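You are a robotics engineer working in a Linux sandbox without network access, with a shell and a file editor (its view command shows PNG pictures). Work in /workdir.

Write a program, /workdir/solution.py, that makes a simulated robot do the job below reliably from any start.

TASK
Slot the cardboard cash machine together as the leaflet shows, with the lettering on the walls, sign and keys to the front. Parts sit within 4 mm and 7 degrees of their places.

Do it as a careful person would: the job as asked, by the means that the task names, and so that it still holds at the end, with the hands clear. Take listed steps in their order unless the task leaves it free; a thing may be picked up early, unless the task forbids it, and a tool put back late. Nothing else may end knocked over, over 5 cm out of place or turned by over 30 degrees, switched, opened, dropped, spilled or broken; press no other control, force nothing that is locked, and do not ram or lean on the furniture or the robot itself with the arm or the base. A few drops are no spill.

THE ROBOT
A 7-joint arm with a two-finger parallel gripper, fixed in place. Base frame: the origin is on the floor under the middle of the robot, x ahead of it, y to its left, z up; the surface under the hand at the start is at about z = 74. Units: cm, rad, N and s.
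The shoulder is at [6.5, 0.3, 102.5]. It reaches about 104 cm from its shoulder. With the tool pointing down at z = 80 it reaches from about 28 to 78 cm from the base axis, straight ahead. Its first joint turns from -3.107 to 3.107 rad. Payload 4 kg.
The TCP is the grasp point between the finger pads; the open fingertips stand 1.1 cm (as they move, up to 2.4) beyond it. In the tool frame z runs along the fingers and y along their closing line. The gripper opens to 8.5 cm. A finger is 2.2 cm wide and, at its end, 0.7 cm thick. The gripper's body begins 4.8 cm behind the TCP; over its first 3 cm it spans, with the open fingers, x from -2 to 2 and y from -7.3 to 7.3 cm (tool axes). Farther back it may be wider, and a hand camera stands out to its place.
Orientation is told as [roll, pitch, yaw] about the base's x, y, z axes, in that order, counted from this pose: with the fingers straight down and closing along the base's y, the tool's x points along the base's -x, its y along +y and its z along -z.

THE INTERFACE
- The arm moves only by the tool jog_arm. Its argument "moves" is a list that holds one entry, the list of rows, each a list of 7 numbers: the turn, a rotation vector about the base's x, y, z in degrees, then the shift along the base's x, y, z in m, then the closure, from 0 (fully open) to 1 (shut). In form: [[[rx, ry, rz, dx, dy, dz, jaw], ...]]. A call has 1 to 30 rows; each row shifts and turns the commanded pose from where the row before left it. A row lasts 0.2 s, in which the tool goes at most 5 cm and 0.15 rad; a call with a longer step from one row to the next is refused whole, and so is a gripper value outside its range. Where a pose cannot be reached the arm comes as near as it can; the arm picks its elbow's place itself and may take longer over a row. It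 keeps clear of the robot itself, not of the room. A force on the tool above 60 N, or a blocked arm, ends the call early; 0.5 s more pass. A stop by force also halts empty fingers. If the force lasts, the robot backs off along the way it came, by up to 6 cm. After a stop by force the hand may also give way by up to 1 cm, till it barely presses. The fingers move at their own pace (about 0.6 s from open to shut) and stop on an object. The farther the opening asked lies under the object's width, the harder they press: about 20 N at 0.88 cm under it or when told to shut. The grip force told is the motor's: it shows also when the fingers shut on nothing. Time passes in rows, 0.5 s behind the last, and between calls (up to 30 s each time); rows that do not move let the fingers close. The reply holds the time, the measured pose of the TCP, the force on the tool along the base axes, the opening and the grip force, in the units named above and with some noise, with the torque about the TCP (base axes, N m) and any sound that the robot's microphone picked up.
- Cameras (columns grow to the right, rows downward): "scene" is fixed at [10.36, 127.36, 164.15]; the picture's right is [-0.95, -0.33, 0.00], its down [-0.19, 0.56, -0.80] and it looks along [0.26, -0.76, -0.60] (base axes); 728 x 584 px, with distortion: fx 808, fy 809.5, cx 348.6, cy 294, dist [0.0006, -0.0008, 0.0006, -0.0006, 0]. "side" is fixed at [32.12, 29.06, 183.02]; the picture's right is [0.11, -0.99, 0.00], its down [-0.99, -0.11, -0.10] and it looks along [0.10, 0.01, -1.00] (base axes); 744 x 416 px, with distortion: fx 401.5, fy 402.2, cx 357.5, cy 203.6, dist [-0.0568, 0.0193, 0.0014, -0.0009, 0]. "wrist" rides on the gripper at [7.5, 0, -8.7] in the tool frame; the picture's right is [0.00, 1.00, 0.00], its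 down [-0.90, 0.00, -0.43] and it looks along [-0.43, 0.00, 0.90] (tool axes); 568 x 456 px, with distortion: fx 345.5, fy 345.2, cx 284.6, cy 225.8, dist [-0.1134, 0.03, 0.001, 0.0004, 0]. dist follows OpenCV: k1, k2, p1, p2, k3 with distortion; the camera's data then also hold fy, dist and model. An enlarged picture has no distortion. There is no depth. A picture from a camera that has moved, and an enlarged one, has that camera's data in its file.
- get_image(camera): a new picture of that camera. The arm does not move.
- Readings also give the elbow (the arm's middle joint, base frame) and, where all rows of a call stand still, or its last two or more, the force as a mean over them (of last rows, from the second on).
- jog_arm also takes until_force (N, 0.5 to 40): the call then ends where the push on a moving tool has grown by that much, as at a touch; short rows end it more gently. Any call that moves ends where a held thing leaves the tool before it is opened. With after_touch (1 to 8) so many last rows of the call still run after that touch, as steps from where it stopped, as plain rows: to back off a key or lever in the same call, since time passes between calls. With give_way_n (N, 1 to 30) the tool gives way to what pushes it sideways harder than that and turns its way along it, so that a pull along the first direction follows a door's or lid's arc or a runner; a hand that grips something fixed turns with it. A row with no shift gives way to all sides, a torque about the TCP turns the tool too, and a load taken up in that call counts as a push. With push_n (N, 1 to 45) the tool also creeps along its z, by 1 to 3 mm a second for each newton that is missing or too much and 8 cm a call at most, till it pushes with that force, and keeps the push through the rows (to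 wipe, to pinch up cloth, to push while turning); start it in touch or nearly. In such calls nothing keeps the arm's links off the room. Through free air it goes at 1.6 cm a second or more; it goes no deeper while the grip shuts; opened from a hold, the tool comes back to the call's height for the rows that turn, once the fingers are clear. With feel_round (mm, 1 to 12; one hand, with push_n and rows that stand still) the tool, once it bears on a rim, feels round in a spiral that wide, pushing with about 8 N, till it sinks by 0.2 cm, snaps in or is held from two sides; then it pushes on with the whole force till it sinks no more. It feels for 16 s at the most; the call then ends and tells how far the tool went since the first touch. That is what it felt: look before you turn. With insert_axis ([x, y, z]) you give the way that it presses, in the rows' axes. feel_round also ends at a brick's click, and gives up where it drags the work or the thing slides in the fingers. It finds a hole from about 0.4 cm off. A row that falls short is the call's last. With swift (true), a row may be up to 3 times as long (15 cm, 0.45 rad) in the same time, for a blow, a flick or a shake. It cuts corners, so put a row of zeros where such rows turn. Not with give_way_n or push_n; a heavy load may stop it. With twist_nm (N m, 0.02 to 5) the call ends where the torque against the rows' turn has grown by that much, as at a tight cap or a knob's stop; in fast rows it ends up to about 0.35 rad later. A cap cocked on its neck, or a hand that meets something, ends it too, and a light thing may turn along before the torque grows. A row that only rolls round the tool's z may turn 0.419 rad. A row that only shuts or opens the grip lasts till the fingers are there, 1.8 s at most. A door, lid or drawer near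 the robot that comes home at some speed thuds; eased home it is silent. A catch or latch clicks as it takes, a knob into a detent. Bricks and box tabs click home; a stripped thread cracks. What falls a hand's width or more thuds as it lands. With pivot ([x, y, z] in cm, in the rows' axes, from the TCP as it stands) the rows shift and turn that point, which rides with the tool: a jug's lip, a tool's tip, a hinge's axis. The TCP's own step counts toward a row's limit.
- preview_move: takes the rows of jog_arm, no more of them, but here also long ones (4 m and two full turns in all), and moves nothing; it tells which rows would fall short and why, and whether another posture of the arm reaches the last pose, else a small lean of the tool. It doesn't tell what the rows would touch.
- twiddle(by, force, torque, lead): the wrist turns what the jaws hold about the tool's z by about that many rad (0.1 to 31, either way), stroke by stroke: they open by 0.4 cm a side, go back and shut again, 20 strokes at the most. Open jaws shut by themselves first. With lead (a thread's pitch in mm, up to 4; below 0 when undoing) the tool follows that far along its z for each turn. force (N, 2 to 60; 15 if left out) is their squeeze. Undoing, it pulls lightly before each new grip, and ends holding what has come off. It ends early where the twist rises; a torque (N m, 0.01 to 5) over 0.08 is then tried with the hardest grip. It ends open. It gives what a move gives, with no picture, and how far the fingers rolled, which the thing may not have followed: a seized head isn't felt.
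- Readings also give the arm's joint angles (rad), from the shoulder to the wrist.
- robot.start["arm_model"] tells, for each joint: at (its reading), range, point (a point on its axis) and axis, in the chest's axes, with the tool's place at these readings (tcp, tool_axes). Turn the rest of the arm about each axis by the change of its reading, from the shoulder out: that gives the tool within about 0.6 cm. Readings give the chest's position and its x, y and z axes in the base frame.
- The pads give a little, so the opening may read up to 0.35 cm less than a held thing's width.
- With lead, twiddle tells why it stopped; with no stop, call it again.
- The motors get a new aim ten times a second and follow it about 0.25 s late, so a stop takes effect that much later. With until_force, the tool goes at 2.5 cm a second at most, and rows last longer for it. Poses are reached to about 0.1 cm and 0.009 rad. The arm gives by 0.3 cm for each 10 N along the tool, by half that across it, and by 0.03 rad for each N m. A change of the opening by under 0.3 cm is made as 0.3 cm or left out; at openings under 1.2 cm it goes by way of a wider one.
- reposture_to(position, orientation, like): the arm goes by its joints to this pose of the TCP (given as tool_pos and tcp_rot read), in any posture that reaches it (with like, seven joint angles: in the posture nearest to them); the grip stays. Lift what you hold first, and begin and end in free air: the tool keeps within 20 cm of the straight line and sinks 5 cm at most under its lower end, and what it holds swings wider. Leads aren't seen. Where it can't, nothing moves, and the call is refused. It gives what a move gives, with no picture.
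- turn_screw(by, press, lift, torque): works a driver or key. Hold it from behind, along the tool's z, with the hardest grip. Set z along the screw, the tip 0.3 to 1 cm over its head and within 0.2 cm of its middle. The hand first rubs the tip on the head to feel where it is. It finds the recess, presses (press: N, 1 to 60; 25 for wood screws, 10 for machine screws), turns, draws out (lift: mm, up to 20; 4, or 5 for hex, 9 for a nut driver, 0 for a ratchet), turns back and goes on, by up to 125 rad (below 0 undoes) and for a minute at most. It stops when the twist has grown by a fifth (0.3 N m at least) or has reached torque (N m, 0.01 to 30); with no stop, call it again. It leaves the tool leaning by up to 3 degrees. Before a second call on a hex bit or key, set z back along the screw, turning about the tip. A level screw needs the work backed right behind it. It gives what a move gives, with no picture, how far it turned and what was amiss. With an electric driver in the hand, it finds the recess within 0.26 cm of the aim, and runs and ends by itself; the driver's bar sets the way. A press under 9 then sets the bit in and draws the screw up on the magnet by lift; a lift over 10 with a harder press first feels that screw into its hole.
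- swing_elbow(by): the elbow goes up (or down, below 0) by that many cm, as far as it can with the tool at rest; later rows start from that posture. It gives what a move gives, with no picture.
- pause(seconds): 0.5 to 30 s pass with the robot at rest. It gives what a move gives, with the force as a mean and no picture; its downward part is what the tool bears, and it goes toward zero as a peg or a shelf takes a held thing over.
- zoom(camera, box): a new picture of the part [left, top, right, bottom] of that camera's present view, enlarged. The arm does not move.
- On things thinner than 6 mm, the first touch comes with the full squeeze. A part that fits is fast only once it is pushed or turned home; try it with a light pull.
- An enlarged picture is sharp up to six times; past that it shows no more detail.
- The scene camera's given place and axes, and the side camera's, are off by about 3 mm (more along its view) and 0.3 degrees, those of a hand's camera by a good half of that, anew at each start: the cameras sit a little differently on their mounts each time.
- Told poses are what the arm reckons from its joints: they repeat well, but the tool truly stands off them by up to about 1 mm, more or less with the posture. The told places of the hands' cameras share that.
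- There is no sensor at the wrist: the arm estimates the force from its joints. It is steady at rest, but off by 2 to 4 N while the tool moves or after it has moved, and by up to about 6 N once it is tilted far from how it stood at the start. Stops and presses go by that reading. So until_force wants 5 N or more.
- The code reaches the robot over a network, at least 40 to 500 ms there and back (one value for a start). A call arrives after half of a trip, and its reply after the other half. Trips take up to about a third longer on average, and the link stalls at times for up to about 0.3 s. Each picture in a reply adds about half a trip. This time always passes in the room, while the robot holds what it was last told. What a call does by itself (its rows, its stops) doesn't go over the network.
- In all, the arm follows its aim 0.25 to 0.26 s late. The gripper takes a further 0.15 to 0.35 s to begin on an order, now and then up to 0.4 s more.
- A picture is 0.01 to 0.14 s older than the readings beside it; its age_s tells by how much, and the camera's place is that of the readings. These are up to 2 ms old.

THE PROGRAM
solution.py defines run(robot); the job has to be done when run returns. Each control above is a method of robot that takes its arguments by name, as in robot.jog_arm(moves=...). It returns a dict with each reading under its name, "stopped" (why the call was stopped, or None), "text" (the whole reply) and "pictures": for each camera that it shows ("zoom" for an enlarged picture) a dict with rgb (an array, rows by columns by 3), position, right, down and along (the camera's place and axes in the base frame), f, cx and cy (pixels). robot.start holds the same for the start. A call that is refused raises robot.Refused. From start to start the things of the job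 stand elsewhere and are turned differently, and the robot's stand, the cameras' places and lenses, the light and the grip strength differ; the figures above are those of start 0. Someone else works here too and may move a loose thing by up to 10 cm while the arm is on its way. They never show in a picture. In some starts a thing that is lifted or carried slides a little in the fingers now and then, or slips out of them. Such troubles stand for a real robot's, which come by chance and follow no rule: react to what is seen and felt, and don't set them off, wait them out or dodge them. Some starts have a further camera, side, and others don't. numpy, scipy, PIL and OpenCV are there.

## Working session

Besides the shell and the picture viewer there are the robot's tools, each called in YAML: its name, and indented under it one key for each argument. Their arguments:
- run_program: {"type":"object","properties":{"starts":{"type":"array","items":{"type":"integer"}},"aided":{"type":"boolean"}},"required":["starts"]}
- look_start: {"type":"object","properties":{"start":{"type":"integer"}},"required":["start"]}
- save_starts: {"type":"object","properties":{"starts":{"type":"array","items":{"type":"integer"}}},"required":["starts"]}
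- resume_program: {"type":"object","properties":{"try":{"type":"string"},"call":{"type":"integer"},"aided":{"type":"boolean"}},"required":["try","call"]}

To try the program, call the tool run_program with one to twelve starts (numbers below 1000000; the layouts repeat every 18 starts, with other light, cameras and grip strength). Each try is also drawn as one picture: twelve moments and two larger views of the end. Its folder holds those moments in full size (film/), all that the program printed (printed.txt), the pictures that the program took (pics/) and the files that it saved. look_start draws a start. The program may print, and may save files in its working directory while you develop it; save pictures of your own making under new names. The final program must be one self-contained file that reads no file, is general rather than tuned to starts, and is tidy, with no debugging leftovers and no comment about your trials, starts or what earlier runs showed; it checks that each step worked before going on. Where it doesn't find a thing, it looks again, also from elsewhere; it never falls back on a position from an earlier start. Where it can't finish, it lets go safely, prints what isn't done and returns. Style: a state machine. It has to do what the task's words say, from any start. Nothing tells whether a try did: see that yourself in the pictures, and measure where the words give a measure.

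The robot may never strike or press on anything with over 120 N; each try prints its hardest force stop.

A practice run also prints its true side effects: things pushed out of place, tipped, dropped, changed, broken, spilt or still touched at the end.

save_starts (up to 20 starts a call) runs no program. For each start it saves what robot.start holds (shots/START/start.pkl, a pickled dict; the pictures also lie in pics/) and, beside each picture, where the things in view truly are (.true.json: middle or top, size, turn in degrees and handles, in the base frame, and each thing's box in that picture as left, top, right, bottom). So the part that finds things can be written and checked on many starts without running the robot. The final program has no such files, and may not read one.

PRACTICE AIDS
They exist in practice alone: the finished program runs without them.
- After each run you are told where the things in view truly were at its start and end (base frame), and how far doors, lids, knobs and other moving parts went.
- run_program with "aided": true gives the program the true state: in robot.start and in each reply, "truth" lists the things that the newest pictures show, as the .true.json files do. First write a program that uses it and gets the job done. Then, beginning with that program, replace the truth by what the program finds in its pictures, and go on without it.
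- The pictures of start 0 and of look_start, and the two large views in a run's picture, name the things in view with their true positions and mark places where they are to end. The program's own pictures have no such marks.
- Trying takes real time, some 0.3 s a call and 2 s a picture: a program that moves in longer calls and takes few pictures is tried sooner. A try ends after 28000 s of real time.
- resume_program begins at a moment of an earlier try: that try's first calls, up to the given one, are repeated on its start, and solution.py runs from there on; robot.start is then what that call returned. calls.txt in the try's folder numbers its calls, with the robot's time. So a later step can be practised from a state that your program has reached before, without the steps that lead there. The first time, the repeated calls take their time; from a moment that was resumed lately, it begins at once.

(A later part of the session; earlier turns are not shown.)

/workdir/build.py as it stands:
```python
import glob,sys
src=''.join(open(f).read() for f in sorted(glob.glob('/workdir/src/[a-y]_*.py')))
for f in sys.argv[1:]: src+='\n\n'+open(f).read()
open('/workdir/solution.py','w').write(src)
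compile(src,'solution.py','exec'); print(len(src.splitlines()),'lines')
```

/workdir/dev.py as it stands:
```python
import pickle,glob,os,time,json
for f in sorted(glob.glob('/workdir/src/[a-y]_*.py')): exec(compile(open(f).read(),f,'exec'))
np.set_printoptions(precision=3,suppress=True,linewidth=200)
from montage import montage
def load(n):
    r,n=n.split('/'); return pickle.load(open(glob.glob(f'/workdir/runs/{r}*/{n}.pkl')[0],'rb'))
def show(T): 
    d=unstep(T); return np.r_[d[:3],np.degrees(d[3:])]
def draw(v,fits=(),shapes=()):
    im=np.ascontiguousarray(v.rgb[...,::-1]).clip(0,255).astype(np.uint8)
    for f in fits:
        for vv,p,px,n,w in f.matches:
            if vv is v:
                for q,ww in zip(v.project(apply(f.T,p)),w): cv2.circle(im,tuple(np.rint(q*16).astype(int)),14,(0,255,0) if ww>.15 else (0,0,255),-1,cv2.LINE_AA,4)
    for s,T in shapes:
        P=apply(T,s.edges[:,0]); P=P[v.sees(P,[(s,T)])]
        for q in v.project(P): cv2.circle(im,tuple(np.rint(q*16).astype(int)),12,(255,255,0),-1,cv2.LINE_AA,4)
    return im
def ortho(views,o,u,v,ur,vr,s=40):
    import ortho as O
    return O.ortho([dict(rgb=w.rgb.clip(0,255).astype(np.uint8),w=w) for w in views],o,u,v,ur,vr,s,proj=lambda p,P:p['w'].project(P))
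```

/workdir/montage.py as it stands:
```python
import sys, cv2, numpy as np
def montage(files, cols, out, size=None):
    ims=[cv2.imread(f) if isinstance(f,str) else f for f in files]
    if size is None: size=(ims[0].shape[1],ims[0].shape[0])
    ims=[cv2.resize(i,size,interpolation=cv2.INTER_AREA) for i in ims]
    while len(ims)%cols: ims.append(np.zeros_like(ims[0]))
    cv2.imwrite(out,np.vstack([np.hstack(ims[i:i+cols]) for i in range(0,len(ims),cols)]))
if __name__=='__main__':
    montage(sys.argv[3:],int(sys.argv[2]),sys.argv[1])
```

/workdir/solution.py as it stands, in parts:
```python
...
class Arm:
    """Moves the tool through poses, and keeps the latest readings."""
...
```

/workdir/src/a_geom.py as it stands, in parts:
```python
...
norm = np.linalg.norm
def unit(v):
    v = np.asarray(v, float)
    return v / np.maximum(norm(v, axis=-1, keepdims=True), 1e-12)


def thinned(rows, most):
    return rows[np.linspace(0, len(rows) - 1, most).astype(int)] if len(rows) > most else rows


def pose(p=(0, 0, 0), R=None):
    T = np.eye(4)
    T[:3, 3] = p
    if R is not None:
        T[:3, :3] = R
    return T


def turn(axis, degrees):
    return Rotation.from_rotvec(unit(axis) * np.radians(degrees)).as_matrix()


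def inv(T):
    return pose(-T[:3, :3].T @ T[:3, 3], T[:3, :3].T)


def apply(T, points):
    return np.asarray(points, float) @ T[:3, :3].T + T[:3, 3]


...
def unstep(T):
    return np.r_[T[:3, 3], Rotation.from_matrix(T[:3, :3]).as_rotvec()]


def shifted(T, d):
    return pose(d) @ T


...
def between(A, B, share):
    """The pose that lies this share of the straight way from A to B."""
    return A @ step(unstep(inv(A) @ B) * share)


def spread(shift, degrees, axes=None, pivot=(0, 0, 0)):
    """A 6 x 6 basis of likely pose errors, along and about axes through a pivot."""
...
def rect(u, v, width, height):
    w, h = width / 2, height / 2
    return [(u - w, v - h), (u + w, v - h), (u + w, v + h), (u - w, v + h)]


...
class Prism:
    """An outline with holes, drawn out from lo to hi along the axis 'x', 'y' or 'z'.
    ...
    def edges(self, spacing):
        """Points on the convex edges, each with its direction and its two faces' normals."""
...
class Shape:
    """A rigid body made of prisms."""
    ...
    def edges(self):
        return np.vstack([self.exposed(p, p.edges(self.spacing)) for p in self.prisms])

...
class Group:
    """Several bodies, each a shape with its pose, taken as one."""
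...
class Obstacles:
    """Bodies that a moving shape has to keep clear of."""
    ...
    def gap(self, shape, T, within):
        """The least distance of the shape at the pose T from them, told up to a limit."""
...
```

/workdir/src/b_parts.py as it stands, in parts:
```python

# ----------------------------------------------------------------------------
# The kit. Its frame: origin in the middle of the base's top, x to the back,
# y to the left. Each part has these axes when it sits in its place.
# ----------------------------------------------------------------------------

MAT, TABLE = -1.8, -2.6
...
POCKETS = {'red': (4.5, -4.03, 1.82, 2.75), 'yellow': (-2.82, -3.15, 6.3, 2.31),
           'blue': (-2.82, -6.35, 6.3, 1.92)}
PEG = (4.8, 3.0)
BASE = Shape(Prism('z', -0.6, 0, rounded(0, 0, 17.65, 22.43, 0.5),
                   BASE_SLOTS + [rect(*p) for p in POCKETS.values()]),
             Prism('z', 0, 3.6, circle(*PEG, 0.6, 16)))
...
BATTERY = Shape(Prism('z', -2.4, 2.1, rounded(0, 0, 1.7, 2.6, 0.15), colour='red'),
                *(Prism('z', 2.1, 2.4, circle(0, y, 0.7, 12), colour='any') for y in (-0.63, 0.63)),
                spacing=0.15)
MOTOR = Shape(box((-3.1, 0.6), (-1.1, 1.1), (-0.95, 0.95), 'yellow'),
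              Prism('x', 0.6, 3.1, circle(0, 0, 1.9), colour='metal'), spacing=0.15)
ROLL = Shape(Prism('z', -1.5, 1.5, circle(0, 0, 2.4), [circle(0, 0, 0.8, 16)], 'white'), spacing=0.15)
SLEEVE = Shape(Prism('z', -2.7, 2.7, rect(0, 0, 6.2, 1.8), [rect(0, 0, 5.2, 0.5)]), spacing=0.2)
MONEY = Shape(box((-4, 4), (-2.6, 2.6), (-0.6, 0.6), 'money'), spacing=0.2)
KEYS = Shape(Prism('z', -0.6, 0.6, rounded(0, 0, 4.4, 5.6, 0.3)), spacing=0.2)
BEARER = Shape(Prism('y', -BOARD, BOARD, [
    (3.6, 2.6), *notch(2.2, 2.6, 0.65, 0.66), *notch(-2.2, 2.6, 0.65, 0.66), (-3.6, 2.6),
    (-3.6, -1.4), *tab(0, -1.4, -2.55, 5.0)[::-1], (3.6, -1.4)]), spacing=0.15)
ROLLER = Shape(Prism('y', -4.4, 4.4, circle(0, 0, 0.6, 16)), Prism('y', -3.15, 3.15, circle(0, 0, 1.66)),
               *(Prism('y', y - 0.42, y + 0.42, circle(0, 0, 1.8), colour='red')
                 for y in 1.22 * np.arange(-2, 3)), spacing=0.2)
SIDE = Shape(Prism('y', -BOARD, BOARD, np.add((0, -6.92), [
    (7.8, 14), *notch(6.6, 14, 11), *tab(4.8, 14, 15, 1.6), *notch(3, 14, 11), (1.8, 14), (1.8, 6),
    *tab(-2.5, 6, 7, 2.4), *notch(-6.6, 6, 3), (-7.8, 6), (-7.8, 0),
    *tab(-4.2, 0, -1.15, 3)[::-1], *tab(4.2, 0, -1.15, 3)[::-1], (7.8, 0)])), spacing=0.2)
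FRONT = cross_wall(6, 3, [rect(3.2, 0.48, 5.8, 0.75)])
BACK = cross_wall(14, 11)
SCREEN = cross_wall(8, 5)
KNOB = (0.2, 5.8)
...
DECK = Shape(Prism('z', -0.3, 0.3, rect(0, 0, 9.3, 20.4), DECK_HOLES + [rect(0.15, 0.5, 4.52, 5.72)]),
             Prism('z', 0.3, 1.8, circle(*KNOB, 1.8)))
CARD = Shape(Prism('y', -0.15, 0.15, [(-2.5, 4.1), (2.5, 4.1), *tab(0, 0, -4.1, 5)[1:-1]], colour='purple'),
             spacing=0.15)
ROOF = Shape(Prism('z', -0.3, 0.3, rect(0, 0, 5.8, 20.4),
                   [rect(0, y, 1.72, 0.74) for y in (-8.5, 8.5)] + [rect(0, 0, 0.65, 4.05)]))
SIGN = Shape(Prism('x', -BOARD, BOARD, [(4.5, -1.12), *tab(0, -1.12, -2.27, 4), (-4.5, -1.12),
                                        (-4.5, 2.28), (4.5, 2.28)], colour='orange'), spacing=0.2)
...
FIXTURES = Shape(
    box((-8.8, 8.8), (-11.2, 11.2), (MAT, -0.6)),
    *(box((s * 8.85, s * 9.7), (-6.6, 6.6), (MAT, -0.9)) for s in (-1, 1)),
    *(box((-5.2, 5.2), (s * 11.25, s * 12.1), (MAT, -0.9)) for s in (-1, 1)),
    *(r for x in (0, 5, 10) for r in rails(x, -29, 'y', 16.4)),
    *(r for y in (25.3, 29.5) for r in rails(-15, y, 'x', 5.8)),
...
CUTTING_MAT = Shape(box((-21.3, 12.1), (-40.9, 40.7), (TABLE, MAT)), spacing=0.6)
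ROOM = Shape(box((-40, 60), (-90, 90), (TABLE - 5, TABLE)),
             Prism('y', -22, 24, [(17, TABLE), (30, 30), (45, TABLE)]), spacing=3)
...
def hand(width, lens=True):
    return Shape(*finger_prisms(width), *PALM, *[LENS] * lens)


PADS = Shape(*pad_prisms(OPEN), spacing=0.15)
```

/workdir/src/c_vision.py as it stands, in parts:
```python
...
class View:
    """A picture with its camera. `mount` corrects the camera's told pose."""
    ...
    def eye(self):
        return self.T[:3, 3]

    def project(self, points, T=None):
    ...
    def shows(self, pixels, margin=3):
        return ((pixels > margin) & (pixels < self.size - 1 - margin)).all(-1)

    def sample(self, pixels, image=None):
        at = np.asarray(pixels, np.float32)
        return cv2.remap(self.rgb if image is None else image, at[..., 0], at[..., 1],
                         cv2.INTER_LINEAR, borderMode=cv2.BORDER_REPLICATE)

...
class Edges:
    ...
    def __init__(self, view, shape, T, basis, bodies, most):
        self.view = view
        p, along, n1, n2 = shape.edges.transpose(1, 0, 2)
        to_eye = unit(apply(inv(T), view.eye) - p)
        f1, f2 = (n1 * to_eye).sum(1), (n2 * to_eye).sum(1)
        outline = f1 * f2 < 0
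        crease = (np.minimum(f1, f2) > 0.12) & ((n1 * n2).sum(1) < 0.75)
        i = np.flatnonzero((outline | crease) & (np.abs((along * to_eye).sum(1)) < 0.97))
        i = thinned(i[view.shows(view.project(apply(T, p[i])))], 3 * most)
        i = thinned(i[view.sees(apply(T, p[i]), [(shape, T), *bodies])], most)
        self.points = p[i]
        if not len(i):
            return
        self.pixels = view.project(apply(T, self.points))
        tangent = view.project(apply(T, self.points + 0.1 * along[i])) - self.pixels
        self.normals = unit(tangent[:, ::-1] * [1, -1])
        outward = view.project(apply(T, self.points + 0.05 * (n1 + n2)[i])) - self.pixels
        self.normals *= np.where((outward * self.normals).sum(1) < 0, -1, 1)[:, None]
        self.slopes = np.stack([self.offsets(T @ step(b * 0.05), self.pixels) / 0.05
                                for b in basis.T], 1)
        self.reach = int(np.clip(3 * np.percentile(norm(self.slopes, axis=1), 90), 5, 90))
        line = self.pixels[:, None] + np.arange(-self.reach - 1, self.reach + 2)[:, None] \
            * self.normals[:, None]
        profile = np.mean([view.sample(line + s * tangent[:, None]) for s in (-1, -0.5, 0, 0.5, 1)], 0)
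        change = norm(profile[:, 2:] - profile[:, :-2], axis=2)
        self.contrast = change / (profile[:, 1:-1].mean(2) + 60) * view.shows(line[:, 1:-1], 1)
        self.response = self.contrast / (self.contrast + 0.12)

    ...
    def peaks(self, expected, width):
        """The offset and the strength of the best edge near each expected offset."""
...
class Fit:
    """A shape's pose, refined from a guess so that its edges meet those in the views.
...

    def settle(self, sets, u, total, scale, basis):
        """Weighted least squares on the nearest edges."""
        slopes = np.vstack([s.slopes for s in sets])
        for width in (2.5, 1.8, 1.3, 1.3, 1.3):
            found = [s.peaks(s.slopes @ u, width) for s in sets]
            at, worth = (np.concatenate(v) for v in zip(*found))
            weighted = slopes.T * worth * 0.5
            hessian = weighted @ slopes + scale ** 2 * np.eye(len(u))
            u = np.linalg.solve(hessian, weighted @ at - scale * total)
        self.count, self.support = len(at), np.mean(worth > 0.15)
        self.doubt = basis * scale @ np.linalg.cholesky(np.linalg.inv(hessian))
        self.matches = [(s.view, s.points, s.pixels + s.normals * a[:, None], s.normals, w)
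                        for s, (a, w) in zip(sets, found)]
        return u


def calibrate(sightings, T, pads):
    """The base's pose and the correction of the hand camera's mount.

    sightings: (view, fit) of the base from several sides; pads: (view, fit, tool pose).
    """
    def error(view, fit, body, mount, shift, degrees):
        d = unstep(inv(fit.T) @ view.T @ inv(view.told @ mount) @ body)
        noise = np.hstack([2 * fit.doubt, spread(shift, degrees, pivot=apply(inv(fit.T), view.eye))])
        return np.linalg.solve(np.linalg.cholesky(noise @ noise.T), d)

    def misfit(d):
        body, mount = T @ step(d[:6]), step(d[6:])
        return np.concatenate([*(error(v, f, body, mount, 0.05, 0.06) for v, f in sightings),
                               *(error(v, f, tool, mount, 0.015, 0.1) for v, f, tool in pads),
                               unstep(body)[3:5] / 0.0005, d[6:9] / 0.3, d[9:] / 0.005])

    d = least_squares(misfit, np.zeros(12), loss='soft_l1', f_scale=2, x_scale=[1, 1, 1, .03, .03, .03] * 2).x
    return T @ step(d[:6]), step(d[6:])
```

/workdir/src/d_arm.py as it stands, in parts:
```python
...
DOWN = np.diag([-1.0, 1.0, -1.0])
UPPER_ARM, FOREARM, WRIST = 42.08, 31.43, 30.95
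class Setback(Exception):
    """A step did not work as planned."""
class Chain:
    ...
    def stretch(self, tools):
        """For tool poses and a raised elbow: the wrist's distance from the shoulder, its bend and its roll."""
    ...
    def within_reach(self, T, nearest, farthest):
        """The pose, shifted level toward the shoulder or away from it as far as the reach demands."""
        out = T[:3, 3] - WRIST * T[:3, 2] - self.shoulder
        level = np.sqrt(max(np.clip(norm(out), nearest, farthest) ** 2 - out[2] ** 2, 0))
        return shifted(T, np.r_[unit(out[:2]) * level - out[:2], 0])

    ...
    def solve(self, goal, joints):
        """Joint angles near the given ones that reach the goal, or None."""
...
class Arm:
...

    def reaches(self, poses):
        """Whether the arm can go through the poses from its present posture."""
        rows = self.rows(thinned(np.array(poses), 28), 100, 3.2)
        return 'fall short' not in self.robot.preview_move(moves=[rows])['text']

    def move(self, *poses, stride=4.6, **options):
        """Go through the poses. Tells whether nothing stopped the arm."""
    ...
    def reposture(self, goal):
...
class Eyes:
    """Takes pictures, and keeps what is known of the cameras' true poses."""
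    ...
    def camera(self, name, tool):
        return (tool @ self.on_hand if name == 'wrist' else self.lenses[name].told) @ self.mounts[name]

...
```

```bash
cd /workdir; python3 - <<'E'
s=open('src/b_parts.py').read()
a=s.index("\n\n# ----------------------------------------------------------------------------\n# The hand")
s=s[:a]+'''

def faces(axes, size, middle=(0, 0, 0)):
    """Pinches across a block. A pinch is the prism between the pads, with its pose on the part."""
    return [(Prism('xyz'[k], -size[k] / 2, size[k] / 2, rect(0, 0, *np.delete(size, k) - 0.2)), pose(middle))
            for k in map('xyz'.index, axes)]


def diameters(diameter, height, middle=(0, 0, 0)):
    """Pinches across an upright cylinder."""
    prism = Prism('y', -diameter / 2, diameter / 2, rect(0, 0, 0.3, height - 0.2))
    return [(prism, pose(middle, turn(Z, a))) for a in range(0, 180, 15)]


class Part:
    """A part of the kit.

    place: where its middle belongs. entry: how far above that it begins to engage.
    rack: where the kit has it standing, if it has a rack. pinches: how it can be held, by
    default by its faces. twins: turns that leave it the same. shy: how far to the front
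    of its place it comes down, to pass a wall.
    """

    def __init__(self, name, shape, place, entry, rack=None, pinches=None, twins=(np.eye(3),), shy=0.0):
        self.name, self.shape, self.place, self.entry, self.shy = name, shape, pose(place), entry, shy
        self.rack = None if rack is None else pose(rack)
        self.pinches = pinches or [(shape.prisms[0], np.eye(4))]
        self.twins = [pose(R=R) for R in twins]


HALF_TURNS = [turn(Z, 0), turn(Z, 180)]
ALL_TURNS = [turn(Z, a) @ turn(X, b) for a in range(0, 360, 45) for b in (0, 180)]

# In the order of the leaflet.
PARTS = [
    Part('battery', BATTERY, (*POCKETS['red'][:2], 1.6), 0.8, None, faces('xy', (1.7, 2.6, 4.4), (0, 0, -0.2)),
         HALF_TURNS),
    Part('motor', MOTOR, (*POCKETS['yellow'][:2], 0.15), 0.8, None, faces('yz', (3.5, 2.2, 1.9), (-1.25, 0, 0))),
    Part('receipt roll', ROLL, (*PEG, 1.5), 4.0, None, diameters(2.4, 3), ALL_TURNS),
    Part('card sleeve', SLEEVE, (*POCKETS['blue'][:2], 1.9), 0.8, None, faces('xy', (6.2, 1.8, 5.4)), HALF_TURNS),
    Part('right bearer', BEARER, (-2.25, -0.45, 1.4), 1.15, (-15, 25.3, MAT + 2.55)),
    Part('left bearer', BEARER, (-2.25, 6.8, 1.4), 1.15, (-15, 29.5, MAT + 2.55)),
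    *(Part(f'{name} roller', ROLLER, (x, 3.175, 2.35), 1.95, (rack, 17.5, -0.3), faces('x', (1.8, 5.8, 0.5)))
      for name, x, rack in (('back', -0.05, -18), ('front', -4.45, -13))),
    Part('money', MONEY, (-2.1, 3.175, 3.85), 0.75, None, faces('xy', (8, 5.2, 1.2)), HALF_TURNS),
    Part('right side wall', SIDE, (0, -8.5, 6.92), 1.15, (-12, 34, MAT + 8.07)),
    Part('left side wall', SIDE, (0, 8.5, 6.92), 1.15, (-12, 38.5, MAT + 8.07)),
    Part('front wall', FRONT, (-6.6, 0, 3), 6, (0, -29, MAT + 3)),
    Part('back wall', BACK, (6.6, 0, 7), 14, (10, -29, MAT + 7)),
    Part('screen', SCREEN, (3, 0, 10), 8, (5, -29, MAT + 4)),
    Part('deck', DECK, (-3.15, 0, 6.3), 1.0, (5.8, 28.5, -0.3), diameters(1.8, 1.4, (*KNOB, 1)), shy=1.2),
    Part('card', CARD, (-2.82, -6.35, 3.9), 6.8, (-15.4, -32.4, MAT + 4.1)),
    Part('key block', KEYS, (-3, 0.5, 6.9), 0.3, None, faces('xy', (4.4, 5.6, 1.2))),
    Part('roof', ROOF, (4.8, 0, 14.3), 1.0, (-6.7, -29, -0.3), faces('x', (5.8, 20.4, 0.6))),
    Part('sign', SIGN, (4.8, 0, 15.72), 1.15, (-6.1, 19, MAT + 2.27)),
]
'''+s[a:]
open('src/b_parts.py','w').write(s)

s=open('src/c_vision.py').read()
old=s[s.index('    def settle('):s.index('def calibrate(')]
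new='''    def settle(self, sets, u, total, scale, basis):
        """Weighted least squares on the nearest edges. Each view may see the shape a little fat."""
        n = len(u)
        own = np.repeat(np.eye(len(sets)), [len(s.points) for s in sets], 0)
        noise = np.concatenate([s.noise for s in sets])
        slopes = np.hstack([np.vstack([s.slopes for s in sets]), own * noise[:, None]])
        trust = 1 / noise ** 2 / (own @ np.maximum(1, own.sum(0) / 50))
        prior = np.r_[np.full(n, scale), np.ones(len(sets))]
        u = np.r_[u, np.zeros(len(sets))]
        for width in (2.5, 1.8, 1.3, 1.3, 1.3):
            expected = np.split(slopes @ u, np.cumsum(own.sum(0)).astype(int)[:-1])
            found = [s.peaks(e, width * s.blur) for s, e in zip(sets, expected)]
            at, worth = (np.concatenate(v) for v in zip(*found))
            weighted = slopes.T * worth * trust
            hessian = weighted @ slopes + np.diag(prior ** 2)
            u = np.linalg.solve(hessian, weighted @ at - np.r_[scale * total, np.zeros(len(sets))])
        self.count, self.support = len(at), np.mean(worth > 0.15)
        self.doubt = basis * scale @ np.linalg.cholesky(np.linalg.inv(hessian)[:n, :n])
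        self.matches = [(s.view, s.points, s.pixels + s.normals * a[:, None], s.normals, w)
                        for s, (a, w) in zip(sets, found)]
        return u[:n]


'''
s=s.replace(old,new)
s=s.replace('''        self.reach = int(np.clip(''','''        magnification = view.f[0] / norm(apply(T, self.points) - view.eye, axis=1)
        self.noise = np.hypot(0.5, 0.01 * magnification)
        self.blur = max(1.0, self.noise.mean())
        self.reach = int(np.clip(''')
s=s.replace("3 * np.percentile(norm(self.slopes, axis=1), 90), 5, 90))","3 * np.percentile(norm(self.slopes, axis=1), 90), 6 * self.blur, 90))")
s=s.replace("np.hstack([2 * fit.doubt,","np.hstack([fit.doubt,")
open('src/c_vision.py','w').write(s)
E
cat > src/e_plan.py <<'E'


# ----------------------------------------------------------------------------
# Ways through the air
# ----------------------------------------------------------------------------

NEAREST, FARTHEST = 25.5, 73.0


def swing_and_twist(T):
    """The tool's lean from straight down, as a rotation vector, and its turn about the vertical."""
    lean = unit(np.cross(-Z, T[:3, 2])) * np.arccos(np.clip(-T[2, 2], -1, 1))
    R = Rotation.from_rotvec(-lean).as_matrix() @ T[:3, :3] @ DOWN
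    return lean, np.arctan2(R[1, 0], R[0, 0])


class Pilot:
    """Brings the hand, with what it holds, to a pose: up, across and down."""

    def __init__(self, arm):
        self.arm, self.chain = arm, arm.chain

    def legs(self, start, goal, height, turns):
        (lean0, twist0), (lean1, twist1) = swing_and_twist(start), swing_and_twist(goal)
        twist = (twist1 - twist0 + np.pi) % (2 * np.pi) - np.pi + 2 * np.pi * turns
        a, b = (shifted(T, (0, 0, max(0, height - T[2, 3]))) for T in (start, goal))
        n = int(np.ceil(max(norm((b - a)[:3, 3]) / 4.2, np.hypot(twist, norm(lean1 - lean0)) / 0.135, 1)))
        far = np.clip(self.chain.stretch(np.array([start, goal]))[0] + (0.5, 0), 71.5, FARTHEST + 0.2)
        near = np.clip(self.chain.stretch(np.array([start, goal]))[0], 0, 29)

        def limited(T, share):
            return self.chain.within_reach(T, *(np.interp(share, (0, 1), v) for v in (near, far)))

        def vertical(A, B, share):
            count = int(np.ceil(abs(B[2, 3] - A[2, 3]) / 4.2))
            return [limited(between(A, B, (i + 1) / count), share) for i in range(count)]

        across = []
        for s in np.arange(1, n + 1) / n:
            lean = Rotation.from_rotvec(lean0 + s * (lean1 - lean0)).as_matrix()
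            across.append(limited(pose((a + s * (b - a))[:3, 3],
                                       lean @ turn(Z, np.degrees(twist0 + s * twist)) @ DOWN), s))
        return vertical(start, a, 0), across, vertical(b, goal, 1)

    def plan(self, start, goal, turns, movers, obstacles):
        """The lowest way that is clear. movers: shapes with their poses in the tool's frame."""
        def gaps(T):
            return np.array([obstacles.gap(shape, T @ at, 1.3) for shape, at in movers])

        first, last = (np.minimum(gaps(T), 0.4) - 0.12 for T in (start, goal))
        for height in max(start[2, 3], goal[2, 3]) + np.arange(0, 32, 2.0):
            up, across, down = self.legs(start, goal, height, turns)
            if all((gaps(T) > need).all() for leg, need in (([start, *up][-1:] + across, 1.2), (up, first), (down, last))
                   for T in leg):
                return [*up, *across, *down][:-1] + [goal]
        return None

    def ways(self, goal):
        """Whole turns to add to the shortest twist, the likeliest first."""
        start = self.arm.tool
        twist = (swing_and_twist(goal)[1] - swing_and_twist(start)[1] + np.pi) % (2 * np.pi) - np.pi
        wrists = [T[:3, 3] - WRIST * T[:3, 2] - self.chain.shoulder for T in (start, goal)]
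        heading = np.diff(np.unwrap([np.arctan2(w[1], w[0]) for w in wrists]))[0]
        roll = self.arm.joints[6] + self.arm.joints[4] * np.cos(self.arm.joints[5]) + twist - heading
        return sorted((0, -1, 1), key=lambda turns: abs(roll + 2 * np.pi * turns) + 0.1 * abs(turns))[:2]

    def fly(self, goal, obstacles, load=(), then=()):
        """Go to the goal in a posture from which the poses in `then` can be reached."""
        movers = [(hand(round(self.arm.width, 1)), np.eye(4)), *load]
        for turns in self.ways(goal):
            way = self.plan(self.arm.tool, goal, turns, movers, obstacles)
            if way and self.arm.reaches(way, then):
                return self.arm.move(*way)
        return self.fly_by_joints(goal, obstacles, movers, then)

    def fly_by_joints(self, goal, obstacles, movers, then):
        """Change the posture high above everything, then come down."""
        height = obstacles.high[1:, 2].max() + 10 + max(norm(s.high - s.low) for s, _ in movers[1:] or [(PADS, 0)])
        high = [self.chain.within_reach(shifted(T, (0, 0, max(0, height - T[2, 3]))), 32, 62)
                for T in (self.arm.tool, goal)]
        way = self.plan(self.arm.tool, high[0], 0, movers, obstacles)
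        if way is None or not self.arm.move(*way):
            return False
        self.arm.reposture(high[1])
        way = self.plan(self.arm.tool, goal, 0, movers, obstacles)
        if way is None or not self.arm.reaches(way, then):
            raise Setback('no clear way for the arm')
        return self.arm.move(*way)

    def vantage(self, target, distance, heading, camera):
        """A tool pose from which the hand's camera has the target above the fingers in its picture."""
        R = turn(Z, heading) @ DOWN
        T = pose(-R @ (distance * unit((-0.25, 0, 1)) + camera[:3, 3]), R)
        axis = np.cross(Z, self.chain.shoulder - target)
        leaning = np.array([pose(target, turn(axis, lean)) @ T for lean in sorted(range(-24, 49, 4), key=abs)])
        reach, bend, _ = self.chain.stretch(leaning)
        return leaning[np.argmax((reach > 30) & (reach < 71) & (bend < 1.9))]
E
python3 - <<'E'
s=open('/workdir/src/d_arm.py').read()
s=s.replace('''    def reaches(self, poses):
        """Whether the arm can go through the poses from its present posture."""
        rows = self.rows(thinned(np.array(poses), 28), 100, 3.2)
''','''    def reaches(self, way, then=()):
        """Whether the arm can follow the way, and then go through further poses."""
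        rows = self.rows([*thinned(np.array(way), 30 - len(then)), *then], 100, 3.2)
''')
open('/workdir/src/d_arm.py','w').write(s)
E
cat > src/f_find.py <<'E'


# ----------------------------------------------------------------------------
# Finding things
# ----------------------------------------------------------------------------

SURFACE = 74.0


def racked():
    """The kit as it is laid out on its mat, in its own frame."""
    return [(BASE, np.eye(4)), (CUTTING_MAT, np.eye(4)), *((p.shape, p.rack) for p in PARTS if p.rack is not None)]


def find_kit(view):
    """The kit's rough pose, from the blue mat with the brown base on it."""
    xs, ys = np.arange(-70.0, 130), np.arange(-130.0, 130)
    ground = np.stack([*np.meshgrid(xs, ys), np.full((len(ys), len(xs)), SURFACE + 1.5)], -1)
    pixels = view.project(ground)
    rgb = view.sample(pixels) + 8
    blue = np.log(rgb[..., 2] / rgb[..., 0])
    blue = np.clip(blue - np.percentile(blue[view.shows(pixels)], 70), -0.4, 0.6) * view.shows(pixels)
    around = np.stack([*np.meshgrid(np.arange(-50.0, 51), np.arange(-50.0, 51)), np.zeros((101, 101))], -1)
    best = []
    for heading in range(0, 360, 4):
        p = around @ turn(Z, heading)

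        def inside(shape, margin):
            return ((p > shape.low - margin) & (p < shape.high + margin))[..., :2].all(-1)

        template = 2.0 * inside(CUTTING_MAT, 0) - inside(CUTTING_MAT, 5) - 3.0 * inside(BASE, 0)
        _, score, _, (i, j) = cv2.minMaxLoc(cv2.matchTemplate(blue, template.astype(np.float32), cv2.TM_CCORR))
        best.append((score, xs[i + 50], ys[j + 50], heading))
    _, x, y, heading = max(best)
    kit, guess = Group(racked()), pose((x, y, SURFACE - TABLE), turn(Z, heading))
    rough = Fit(kit, guess, spread((1.5, 1.5, 0.2), (0.1, 0.1, 3)), [view], most=700)
    return Fit(kit, rough.T, spread(0.3, (0.2, 0.2, 0.4)), [view], most=700)
E
cat > t8.py <<'E'
from dev import *
ims=[]
for i in range(18):
    s=pickle.load(open(f'shots/{i}/start.pkl','rb')); v=View(s['pictures']['scene']); t=time.time(); f=find_kit(v)
    tr=[x for x in json.load(open(f'shots/{i}/pics/000_scene.true.json'))['things'] if x['name']=='back wall'][0]
    K=pose(tr['centre'],turn(Z,tr['yaw']+90))@pose((-10,29,-5.2))
    print(i,show(inv(K)@f.T),round(f.support,2),f.count,round(time.time()-t,1)); ims.append(draw(v,[f]))
montage(ims[:4],2,'v/m1.png')
E
python3 t8.py
```

```text
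0 [ 17.577 -53.2     0.158  -0.046   0.042 -87.136] 0.38 700 0.4
1 [  0.336  -0.065   0.053   0.142  -0.031 -22.531] 0.48 700 0.3
2 [ 11.121 -32.836   0.199  -0.047  -0.002 -96.119] 0.41 700 0.3
3 [  1.764  -0.523   0.335   0.135  -0.015 -23.795] 0.5 700 0.3
4 [ -0.59    2.691  -0.229   0.082  -0.062 -25.882] 0.41 700 0.3
5 [  1.548   0.699  -0.044   0.067  -0.002 -21.439] 0.47 700 0.3
6 [ 14.618 -51.476   0.107   0.025   0.043 -86.816] 0.25 700 0.3
7 [ -0.838  -0.765   0.022  -0.004   0.014 -20.658] 0.52 700 0.3
8 [  1.564   0.614   0.112  -0.082  -0.016 -16.765] 0.5 700 0.3
9 [ 15.757 -54.027   0.118  -0.042  -0.029 -86.332] 0.27 700 0.3
10 [-0.213 -0.311 -0.329 -0.187 -0.105 -0.026] 0.96 700 0.3
11 [ -2.439  -1.774  -0.046  -0.012   0.035 -27.942] 0.51 700 0.3
12 [ -0.43   -0.665   0.004   0.033   0.064 -23.563] 0.51 700 0.3
13 [ -0.644  -1.256  -0.243  -0.034  -0.051 -21.963] 0.49 700 0.3
14 [  0.238  -0.331   0.172  -0.113   0.034 -14.592] 0.58 700 0.3
15 [ 10.983 -32.152  -0.014   0.003   0.043 -98.907] 0.4 700 0.3
16 [ -1.401  -0.123  -0.037  -0.004   0.123 -29.12 ] 0.58 700 0.3
17 [ 12.888 -54.039   0.203   0.064  -0.109 -94.435] 0.2 700 0.3
```

```bash
cd /workdir; cat > t8.py <<'E'
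from dev import *
ims=[]
for i in (0,1,4,8,14,16):
    s=pickle.load(open(f'shots/{i}/start.pkl','rb')); view=View(s['pictures']['scene'])
    xs, ys = np.arange(-70.0, 130), np.arange(-130.0, 130)
    ground = np.stack([*np.meshgrid(xs, ys), np.full((len(ys), len(xs)), SURFACE + 1.5)], -1)
    pixels = view.project(ground)
    rgb = view.sample(pixels) + 8
    blue = np.log(rgb[..., 2] / rgb[..., 0]); print(np.percentile(blue[view.shows(pixels)],[10,30,50,70,80,90,95,99]))
    ims.append(cv2.cvtColor(((blue*view.shows(pixels)+1)*127).clip(0,255).astype(np.uint8),cv2.COLOR_GRAY2BGR))
montage(ims,6,'v/m1.png',(300,390))
E
python3 t8.py
```

```text
[-0.777 -0.543 -0.38  -0.254 -0.198 -0.118 -0.092  0.314]
[-0.786 -0.413 -0.381 -0.252 -0.147 -0.127  0.192  0.287]
[-0.798 -0.562 -0.324 -0.25  -0.158 -0.097  0.221  0.328]
[-0.61  -0.372 -0.256 -0.151 -0.119 -0.008  0.017  0.433]
[-0.722 -0.529 -0.324 -0.181 -0.096 -0.068  0.226  0.348]
[-0.795 -0.57  -0.378 -0.284 -0.225 -0.124  0.01   0.308]
```

View /workdir/v/m1.png

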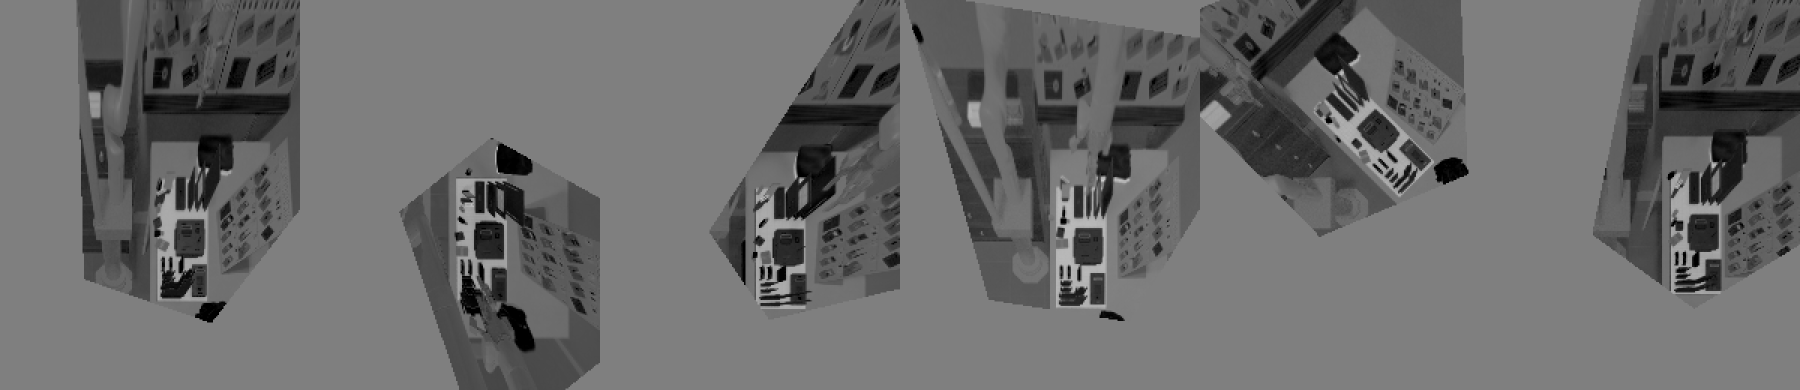

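```bash
cd /workdir; python3 - <<'E'
s=open('src/f_find.py').read()
a=s.index("    blue = np.clip(blue - np")
s=s[:a]+'''    shown = view.shows(pixels)
    blue = (shown & (blue > np.mean(np.percentile(blue[shown], (80, 99.3))))).astype(np.float32)
    around = np.stack([*np.meshgrid(np.arange(-50.0, 51), np.arange(-50.0, 51)), np.zeros((101, 101))], -1)
    guesses = []
    for heading in range(0, 360, 3):
        p = around @ turn(Z, heading)

        def inside(shape, margin):
            return ((p > shape.low - margin) & (p < shape.high + margin))[..., :2].all(-1)

        template = 3.0 * inside(CUTTING_MAT, 0) - 2.0 * inside(CUTTING_MAT, 8) - 4.0 * inside(BASE, 0)
        _, score, _, (i, j) = cv2.minMaxLoc(cv2.matchTemplate(blue, template.astype(np.float32), cv2.TM_CCORR))
        guesses.append((-score, xs[i + 50], ys[j + 50], heading))
    kit, fits = Group(racked()), []
    for _, x, y, heading in sorted(guesses)[:4]:
        guess = pose((x, y, SURFACE - TABLE), turn(Z, heading))
        rough = Fit(kit, guess, spread((1.5, 1.5, 0.2), (0.1, 0.1, 3)), [view], most=700)
        fits.append(Fit(kit, rough.T, spread(0.3, (0.2, 0.2, 0.4)), [view], most=700))
    return max(fits, key=lambda fit: fit.support)
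'''
open('src/f_find.py','w').write(s)
E
cat > t8.py <<'E'
from dev import *
ims=[]
for i in range(18):
    s=pickle.load(open(f'shots/{i}/start.pkl','rb')); v=View(s['pictures']['scene']); t=time.time(); f=find_kit(v)
    tr=[x for x in json.load(open(f'shots/{i}/pics/000_scene.true.json'))['things'] if x['name']=='back wall'][0]
    K=pose(tr['centre'],turn(Z,tr['yaw']+90))@pose((-10,29,-5.2))
    print(i,show(inv(K)@f.T),round(f.support,2),f.count,round(time.time()-t,1)); ims.append(draw(v,[f]))
montage(ims[:4],2,'v/m1.png')
E
python3 t8.py
```

```text
0 [ 0.934  0.106  0.29   0.146 -0.179  0.316] 0.95 700 1.0
1 [ 0.446  0.49   0.277  0.108 -0.179 -0.212] 0.9 700 0.9
2 [-0.398  1.059 -0.387  0.372 -0.035  0.198] 0.94 700 0.8
3 [ 0.258  0.056  0.365 -0.011 -0.171 -0.186] 0.95 700 0.9
4 [ 0.57   0.166 -0.45   0.198 -0.246  0.258] 0.94 700 0.9
5 [-0.094  0.269  0.352  0.246 -0.217 -0.04 ] 0.94 700 0.9
6 [-0.075  0.437 -0.729  0.412 -0.133  0.128] 0.95 700 0.9
7 [ 0.127  0.739 -0.453  0.351 -0.108  0.212] 0.96 700 0.9
8 [ 0.066 -0.023  0.026  0.086 -0.115  0.161] 0.92 700 0.9
9 [ 0.208 -0.223  0.005  0.127 -0.021 -0.089] 0.95 700 0.9
10 [-0.214 -0.312 -0.328 -0.188 -0.103 -0.026] 0.96 700 0.9
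11 [-0.264  0.041  0.732 -0.046 -0.115  0.224] 0.95 700 0.9
12 [-0.44   0.239  0.546 -0.136  0.004  0.408] 0.95 700 0.9
13 [-0.384  0.224 -0.007 -0.123 -0.164 -0.034] 0.96 700 0.9
14 [-0.444  0.201  0.141  0.111 -0.033 -0.194] 0.95 700 0.9
15 [ 0.322  0.076 -0.103  0.099 -0.172  0.232] 0.95 700 1.0
16 [ 0.069  0.785  0.125  0.221 -0.164  0.171] 0.94 700 1.0
17 [-0.35   0.618  0.603  0.118 -0.083  0.   ] 0.94 700 1.0
```

```bash
cd /workdir; ls -la runs/010_start0/pics runs/010_start0; cat runs/010_start0/pics/*zoom.json | head -c 700; df -h /workdir; head -20 runs/010_start0/calls.txt
```

```text
runs/010_start0:
total 3456
drwxr-xr-x  4 agent agent    4096 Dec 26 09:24 .
drwxr-xr-x 11 agent agent    4096 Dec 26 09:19 ..
-rw-r--r--  1 agent agent    1361 Jan  1  1970 calls.txt
-rw-r--r--  1 agent agent  535477 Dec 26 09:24 end.png
drwxr-xr-x  2 agent agent    4096 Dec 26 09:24 film
-rw-r--r--  1 agent agent 1361078 Jan  1  1970 film.png
-rw-r--r--  1 agent agent  302242 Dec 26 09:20 hover.png
-rw-r--r--  1 agent agent  373998 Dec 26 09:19 pick.png
drwxr-xr-x  2 agent agent    4096 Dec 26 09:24 pics
-rw-r--r--  1 agent agent   18145 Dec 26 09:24 printed.txt
-rw-r--r--  1 agent agent   36308 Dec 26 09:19 solution.py
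-rw-r--r--  1 agent agent  291334 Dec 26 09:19 v-180.png
-rw-r--r--  1 agent agent  285982 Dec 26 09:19 v-90.png
-rw-r--r--  1 agent agent  293317 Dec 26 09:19 v0.png

runs/010_start0/pics:
total 4320
drwxr-xr-x 2 agent agent   4096 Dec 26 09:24 .
drwxr-xr-x 4 agent agent   4096 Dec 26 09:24 ..
-rw-r--r-- 1 agent agent    275 Jan  1  1970 000_scene.json
-rw-r--r-- 1 agent agent 674385 Jan  1  1970 000_scene.png
-rw-r--r-- 1 agent agent    273 Jan  1  1970 000_side.json
-rw-r--r-- 1 agent agent 455019 Jan  1  1970 000_side.png
-rw-r--r-- 1 agent agent    268 Jan  1  1970 000_wrist.json
-rw-r--r-- 1 agent agent 345169 Jan  1  1970 000_wrist.png
-rw-r--r-- 1 agent agent    197 Jan  1  1970 007_zoom.json
-rw-r--r-- 1 agent agent 310908 Jan  1  1970 007_zoom.png
-rw-r--r-- 1 agent agent    193 Jan  1  1970 009_zoom.json
-rw-r--r-- 1 agent agent 311317 Jan  1  1970 009_zoom.png
-rw-r--r-- 1 agent agent    191 Jan  1  1970 012_zoom.json
-rw-r--r-- 1 agent agent 310219 Jan  1  1970 012_zoom.png
-rw-r--r-- 1 agent agent    193 Jan  1  1970 013_zoom.json
-rw-r--r-- 1 agent agent 325288 Jan  1  1970 013_zoom.png
-rw-r--r-- 1 agent agent    193 Jan  1  1970 014_zoom.json
-rw-r--r-- 1 agent agent 312458 Jan  1  1970 014_zoom.png
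-rw-r--r-- 1 agent agent    191 Jan  1  1970 018_zoom.json
-rw-r--r-- 1 agent agent 338468 Jan  1  1970 018_zoom.png
-rw-r--r-- 1 agent agent    190 Jan  1  1970 024_zoom.json
-rw-r--r-- 1 agent agent 312782 Jan  1  1970 024_zoom.png
-rw-r--r-- 1 agent agent    197 Jan  1  1970 092_zoom.json
-rw-r--r-- 1 agent agent 650778 Jan  1  1970 092_zoom.png
{"position": [61.5, 28.83, 102.75], "right": [0.0025, -1.0, -0.0007], "down": [-0.9011, -0.0026, 0.4337], "along": [-0.4337, -0.0004, -0.9011], "f": 554.5, "cx": 281.7, "cy": 371.9, "age_s": 0.025}{"position": [54.88, 35.51, 102.84], "right": [1.0, 0.002, 0.0034], "down": [0.0003, -0.9021, 0.4315], "along": [0.0039, -0.4315, -0.9021], "f": 512.3, "cx": 279.4, "cy": 362.2, "age_s": 0.035}{"position": [48.34, 28.88, 102.79], "right": [0.0007, 1.0, 0.0022], "down": [0.902, -0.0015, 0.4317], "along": [0.4317, 0.0017, -0.902], "f": 559.9, "cx": 284.4, "cy": 366.1, "age_s": 0.029}{"position": [48.34, 28.89, 102.79], "right": [0.0011, 1.0, 0.0021], "down": [0.902, -0.0018, 0.4318], "along": [0.4318Filesystem      Size  Used Avail Use% Mounted on
/dev/vda        252G  1.7G   80G   3% /
1 4.8 s reposture_to
2 4.8 s preview_move
3 4.9 s preview_move
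4 5.0 s preview_move
5 10.9 s jog_arm
6 11.0 s zoom
7 14.7 s jog_arm
8 14.8 s zoom
9 18.4 s jog_arm
10 18.5 s zoom
11 18.6 s zoom
12 18.8 s zoom
13 20.6 s jog_arm
14 24.0 s jog_arm
15 24.1 s zoom
16 25.7 s jog_arm
17 26.9 s jog_arm
18 27.6 s jog_arm
19 30.8 s jog_arm
20 30.9 s zoom
```

```bash
cd /workdir; cat > src/g_job.py <<'E'


# ----------------------------------------------------------------------------
# The job
# ----------------------------------------------------------------------------

class Job:
    def __init__(self, robot):
        self.arm = Arm(robot)
        self.eyes, self.pilot = Eyes(robot, self.arm), Pilot(self.arm)
        self.kit = None
        self.at = {p: p.rack for p in PARTS if p.rack is not None}

    def bodies(self, *without):
        """Everything that is known to stand on the table, with its pose."""
        return [(shape, self.kit) for shape in (ROOM, CUTTING_MAT, FIXTURES, BASE)] \
            + [(p.shape, self.kit @ T) for p, T in self.at.items() if p not in without]

    def vantage(self, point, distance, heading):
        """A pose for looking at a point of the kit."""
        ahead = np.degrees(np.arctan2(self.kit[1, 0], self.kit[0, 0]))
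        return self.pilot.vantage(apply(self.kit, point), distance, ahead + heading, self.eyes.on_hand)

    def go(self, goal):
        if not self.pilot.fly(goal, Obstacles(self.bodies())):
            raise Setback('the arm was stopped on its way')

    def survey(self):
        fit = find_kit(self.eyes.lenses['scene'])
        self.kit = pose(np.r_[fit.T[:2, 3], SURFACE - TABLE], turn(Z, np.degrees(unstep(fit.T)[5])))
        if self.arm.joints[1] < -0.3 or abs(self.arm.joints[2]) > 0.9:
            self.arm.reposture(self.vantage((-8, -15, 0), 40, 180))
        sightings, pads = [], []
        for heading in (-90, 90, 180):
            self.go(self.vantage((0, 0, 0), 27, heading))
            view = self.eyes.look('wrist', apply(self.kit, BASE.corners))
            fit = Fit(BASE, self.kit, spread(0.6, 0.7), [view], most=500)
            sightings.append((view, fit))
        for prism in PADS.prisms:
            view = self.eyes.look('wrist', apply(self.arm.tool, Shape(prism).corners))
            view.hand = []
            basis = spread(0.3, 0.3, pivot=self.eyes.on_hand[:3, 3])
            pads.append((view, Fit(PADS, self.arm.tool, basis, [view]), self.arm.tool))
        self.kit, self.eyes.mounts['wrist'] = calibrate(sightings, self.kit, pads)
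        self.views = []
        for y in (6, -15, -36):
            self.go(self.vantage((-18, y, MAT), 31, 180))
            self.views.append(self.eyes.look('wrist'))
        self.eyes.look('scene', apply(self.kit, BASE.corners))
        self.eyes.look('scene', apply(self.kit, [(-25, 10, 0), (-12, 10, 0), (-25, -15, 0), (-12, -15, 0)]))
        self.eyes.look('scene', apply(self.kit, [(-25, -44, 0), (-12, -44, 0), (-25, -15, 0), (-12, -15, 0)]))
E
cat > hooks.py <<'E'
import pickle,time
np.set_printoptions(precision=3,suppress=True,linewidth=200)
def show(T):
    d=unstep(T); return np.r_[d[:3],np.degrees(d[3:])]
def err(A,B): return np.r_[(A-B)[:3,3],np.degrees(Rotation.from_matrix(A[:3,:3]@B[:3,:3].T).as_rotvec())]
LOG=dict(calls=0,views=[],fits=[],label='',t0=time.time())
def hook(robot):
    def wrap(name):
        f=getattr(robot,name)
        def g(**k):
            t=time.time(); LOG['calls']+=1
            try: r=f(**k)
            except robot.Refused as e: print('   REFUSED',name,e); raise
            if 'tool_pos' in r:
                print(f"   {LOG['calls']} {name[:3]}",len(k['moves'][0]) if 'moves' in k else '',*[f'{x}={k[x]}' for x in k if x not in('moves','position','orientation','like')],'t',r['t'],r['tool_pos'],r['tcp_rot'],'F',r['contact_force'],'w',r['gripper_width'],r['grip_force'],'q',np.round(r['joint angles'],1).tolist(),f'{time.time()-t:.0f}s',r['stopped'] or '',*[f'{x}:{r[x]}' for x in r if x not in KEYS0])
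            elif name=='preview_move' and 'fall' in r['text']: print('   preview',len(k['moves'][0]),r['text'])
            return r
        setattr(robot,name,g)
    for n in ('jog_arm','reposture_to','preview_move','zoom','get_image','swing_elbow','pause'): wrap(n)
KEYS0={'stopped','text','t','tool_pos','tcp_rot','contact_force','torque','gripper_width','grip_force','joint angles','elbow','chest position','chest axes','pictures',"joints allow a turn about the tool's z of",'mean force'}
_look=Eyes.look
def look(self,name,points=None):
    v=_look(self,name,points); v.call=LOG['calls']
    LOG['views'].append(dict(call=v.call,name=name,T=v.T,tool=self.arm.tool,width=self.arm.width,label=LOG['label'])); return v
Eyes.look=look
SHAPES={id(v):k for k,v in list(globals().items()) if isinstance(v,Shape)}
_fit=Fit.__init__
def fit(self,shape,guess,basis,views,*a,**k):
    _fit(self,shape,guess,basis,views,*a,**k); n=SHAPES.get(id(shape),'group'); calls=[getattr(v,'call',0) for v in views]
    if not LOG.get('quiet'):
        print('     fit',n,calls,show(inv(guess)@self.T),round(self.support,2),self.count,'sd',norm(self.doubt[:3],axis=1).round(2))
        LOG['fits'].append(dict(name=n,guess=guess,basis=basis,T=self.T,calls=calls,label=LOG['label'],support=self.support,matches=[(getattr(m[0],'call',0),m[0].project(apply(self.T,m[1])).astype(np.float32),m[4].astype(np.float32)) for m in self.matches]))
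Fit.__init__=fit
def dump(**k): pickle.dump({**LOG,**k},open('log.pkl','wb'))
E
cat > x2.py <<'E'
def run(robot):
    hook(robot); j=Job(robot); j.survey(); print('K',show(j.kit),'mount',show(j.eyes.mounts['wrist']),time.time()-LOG['t0']); dump(kit=j.kit,mounts=j.eyes.mounts)
E
python3 build.py hooks.py x2.py
```

```text
1053 lines
```

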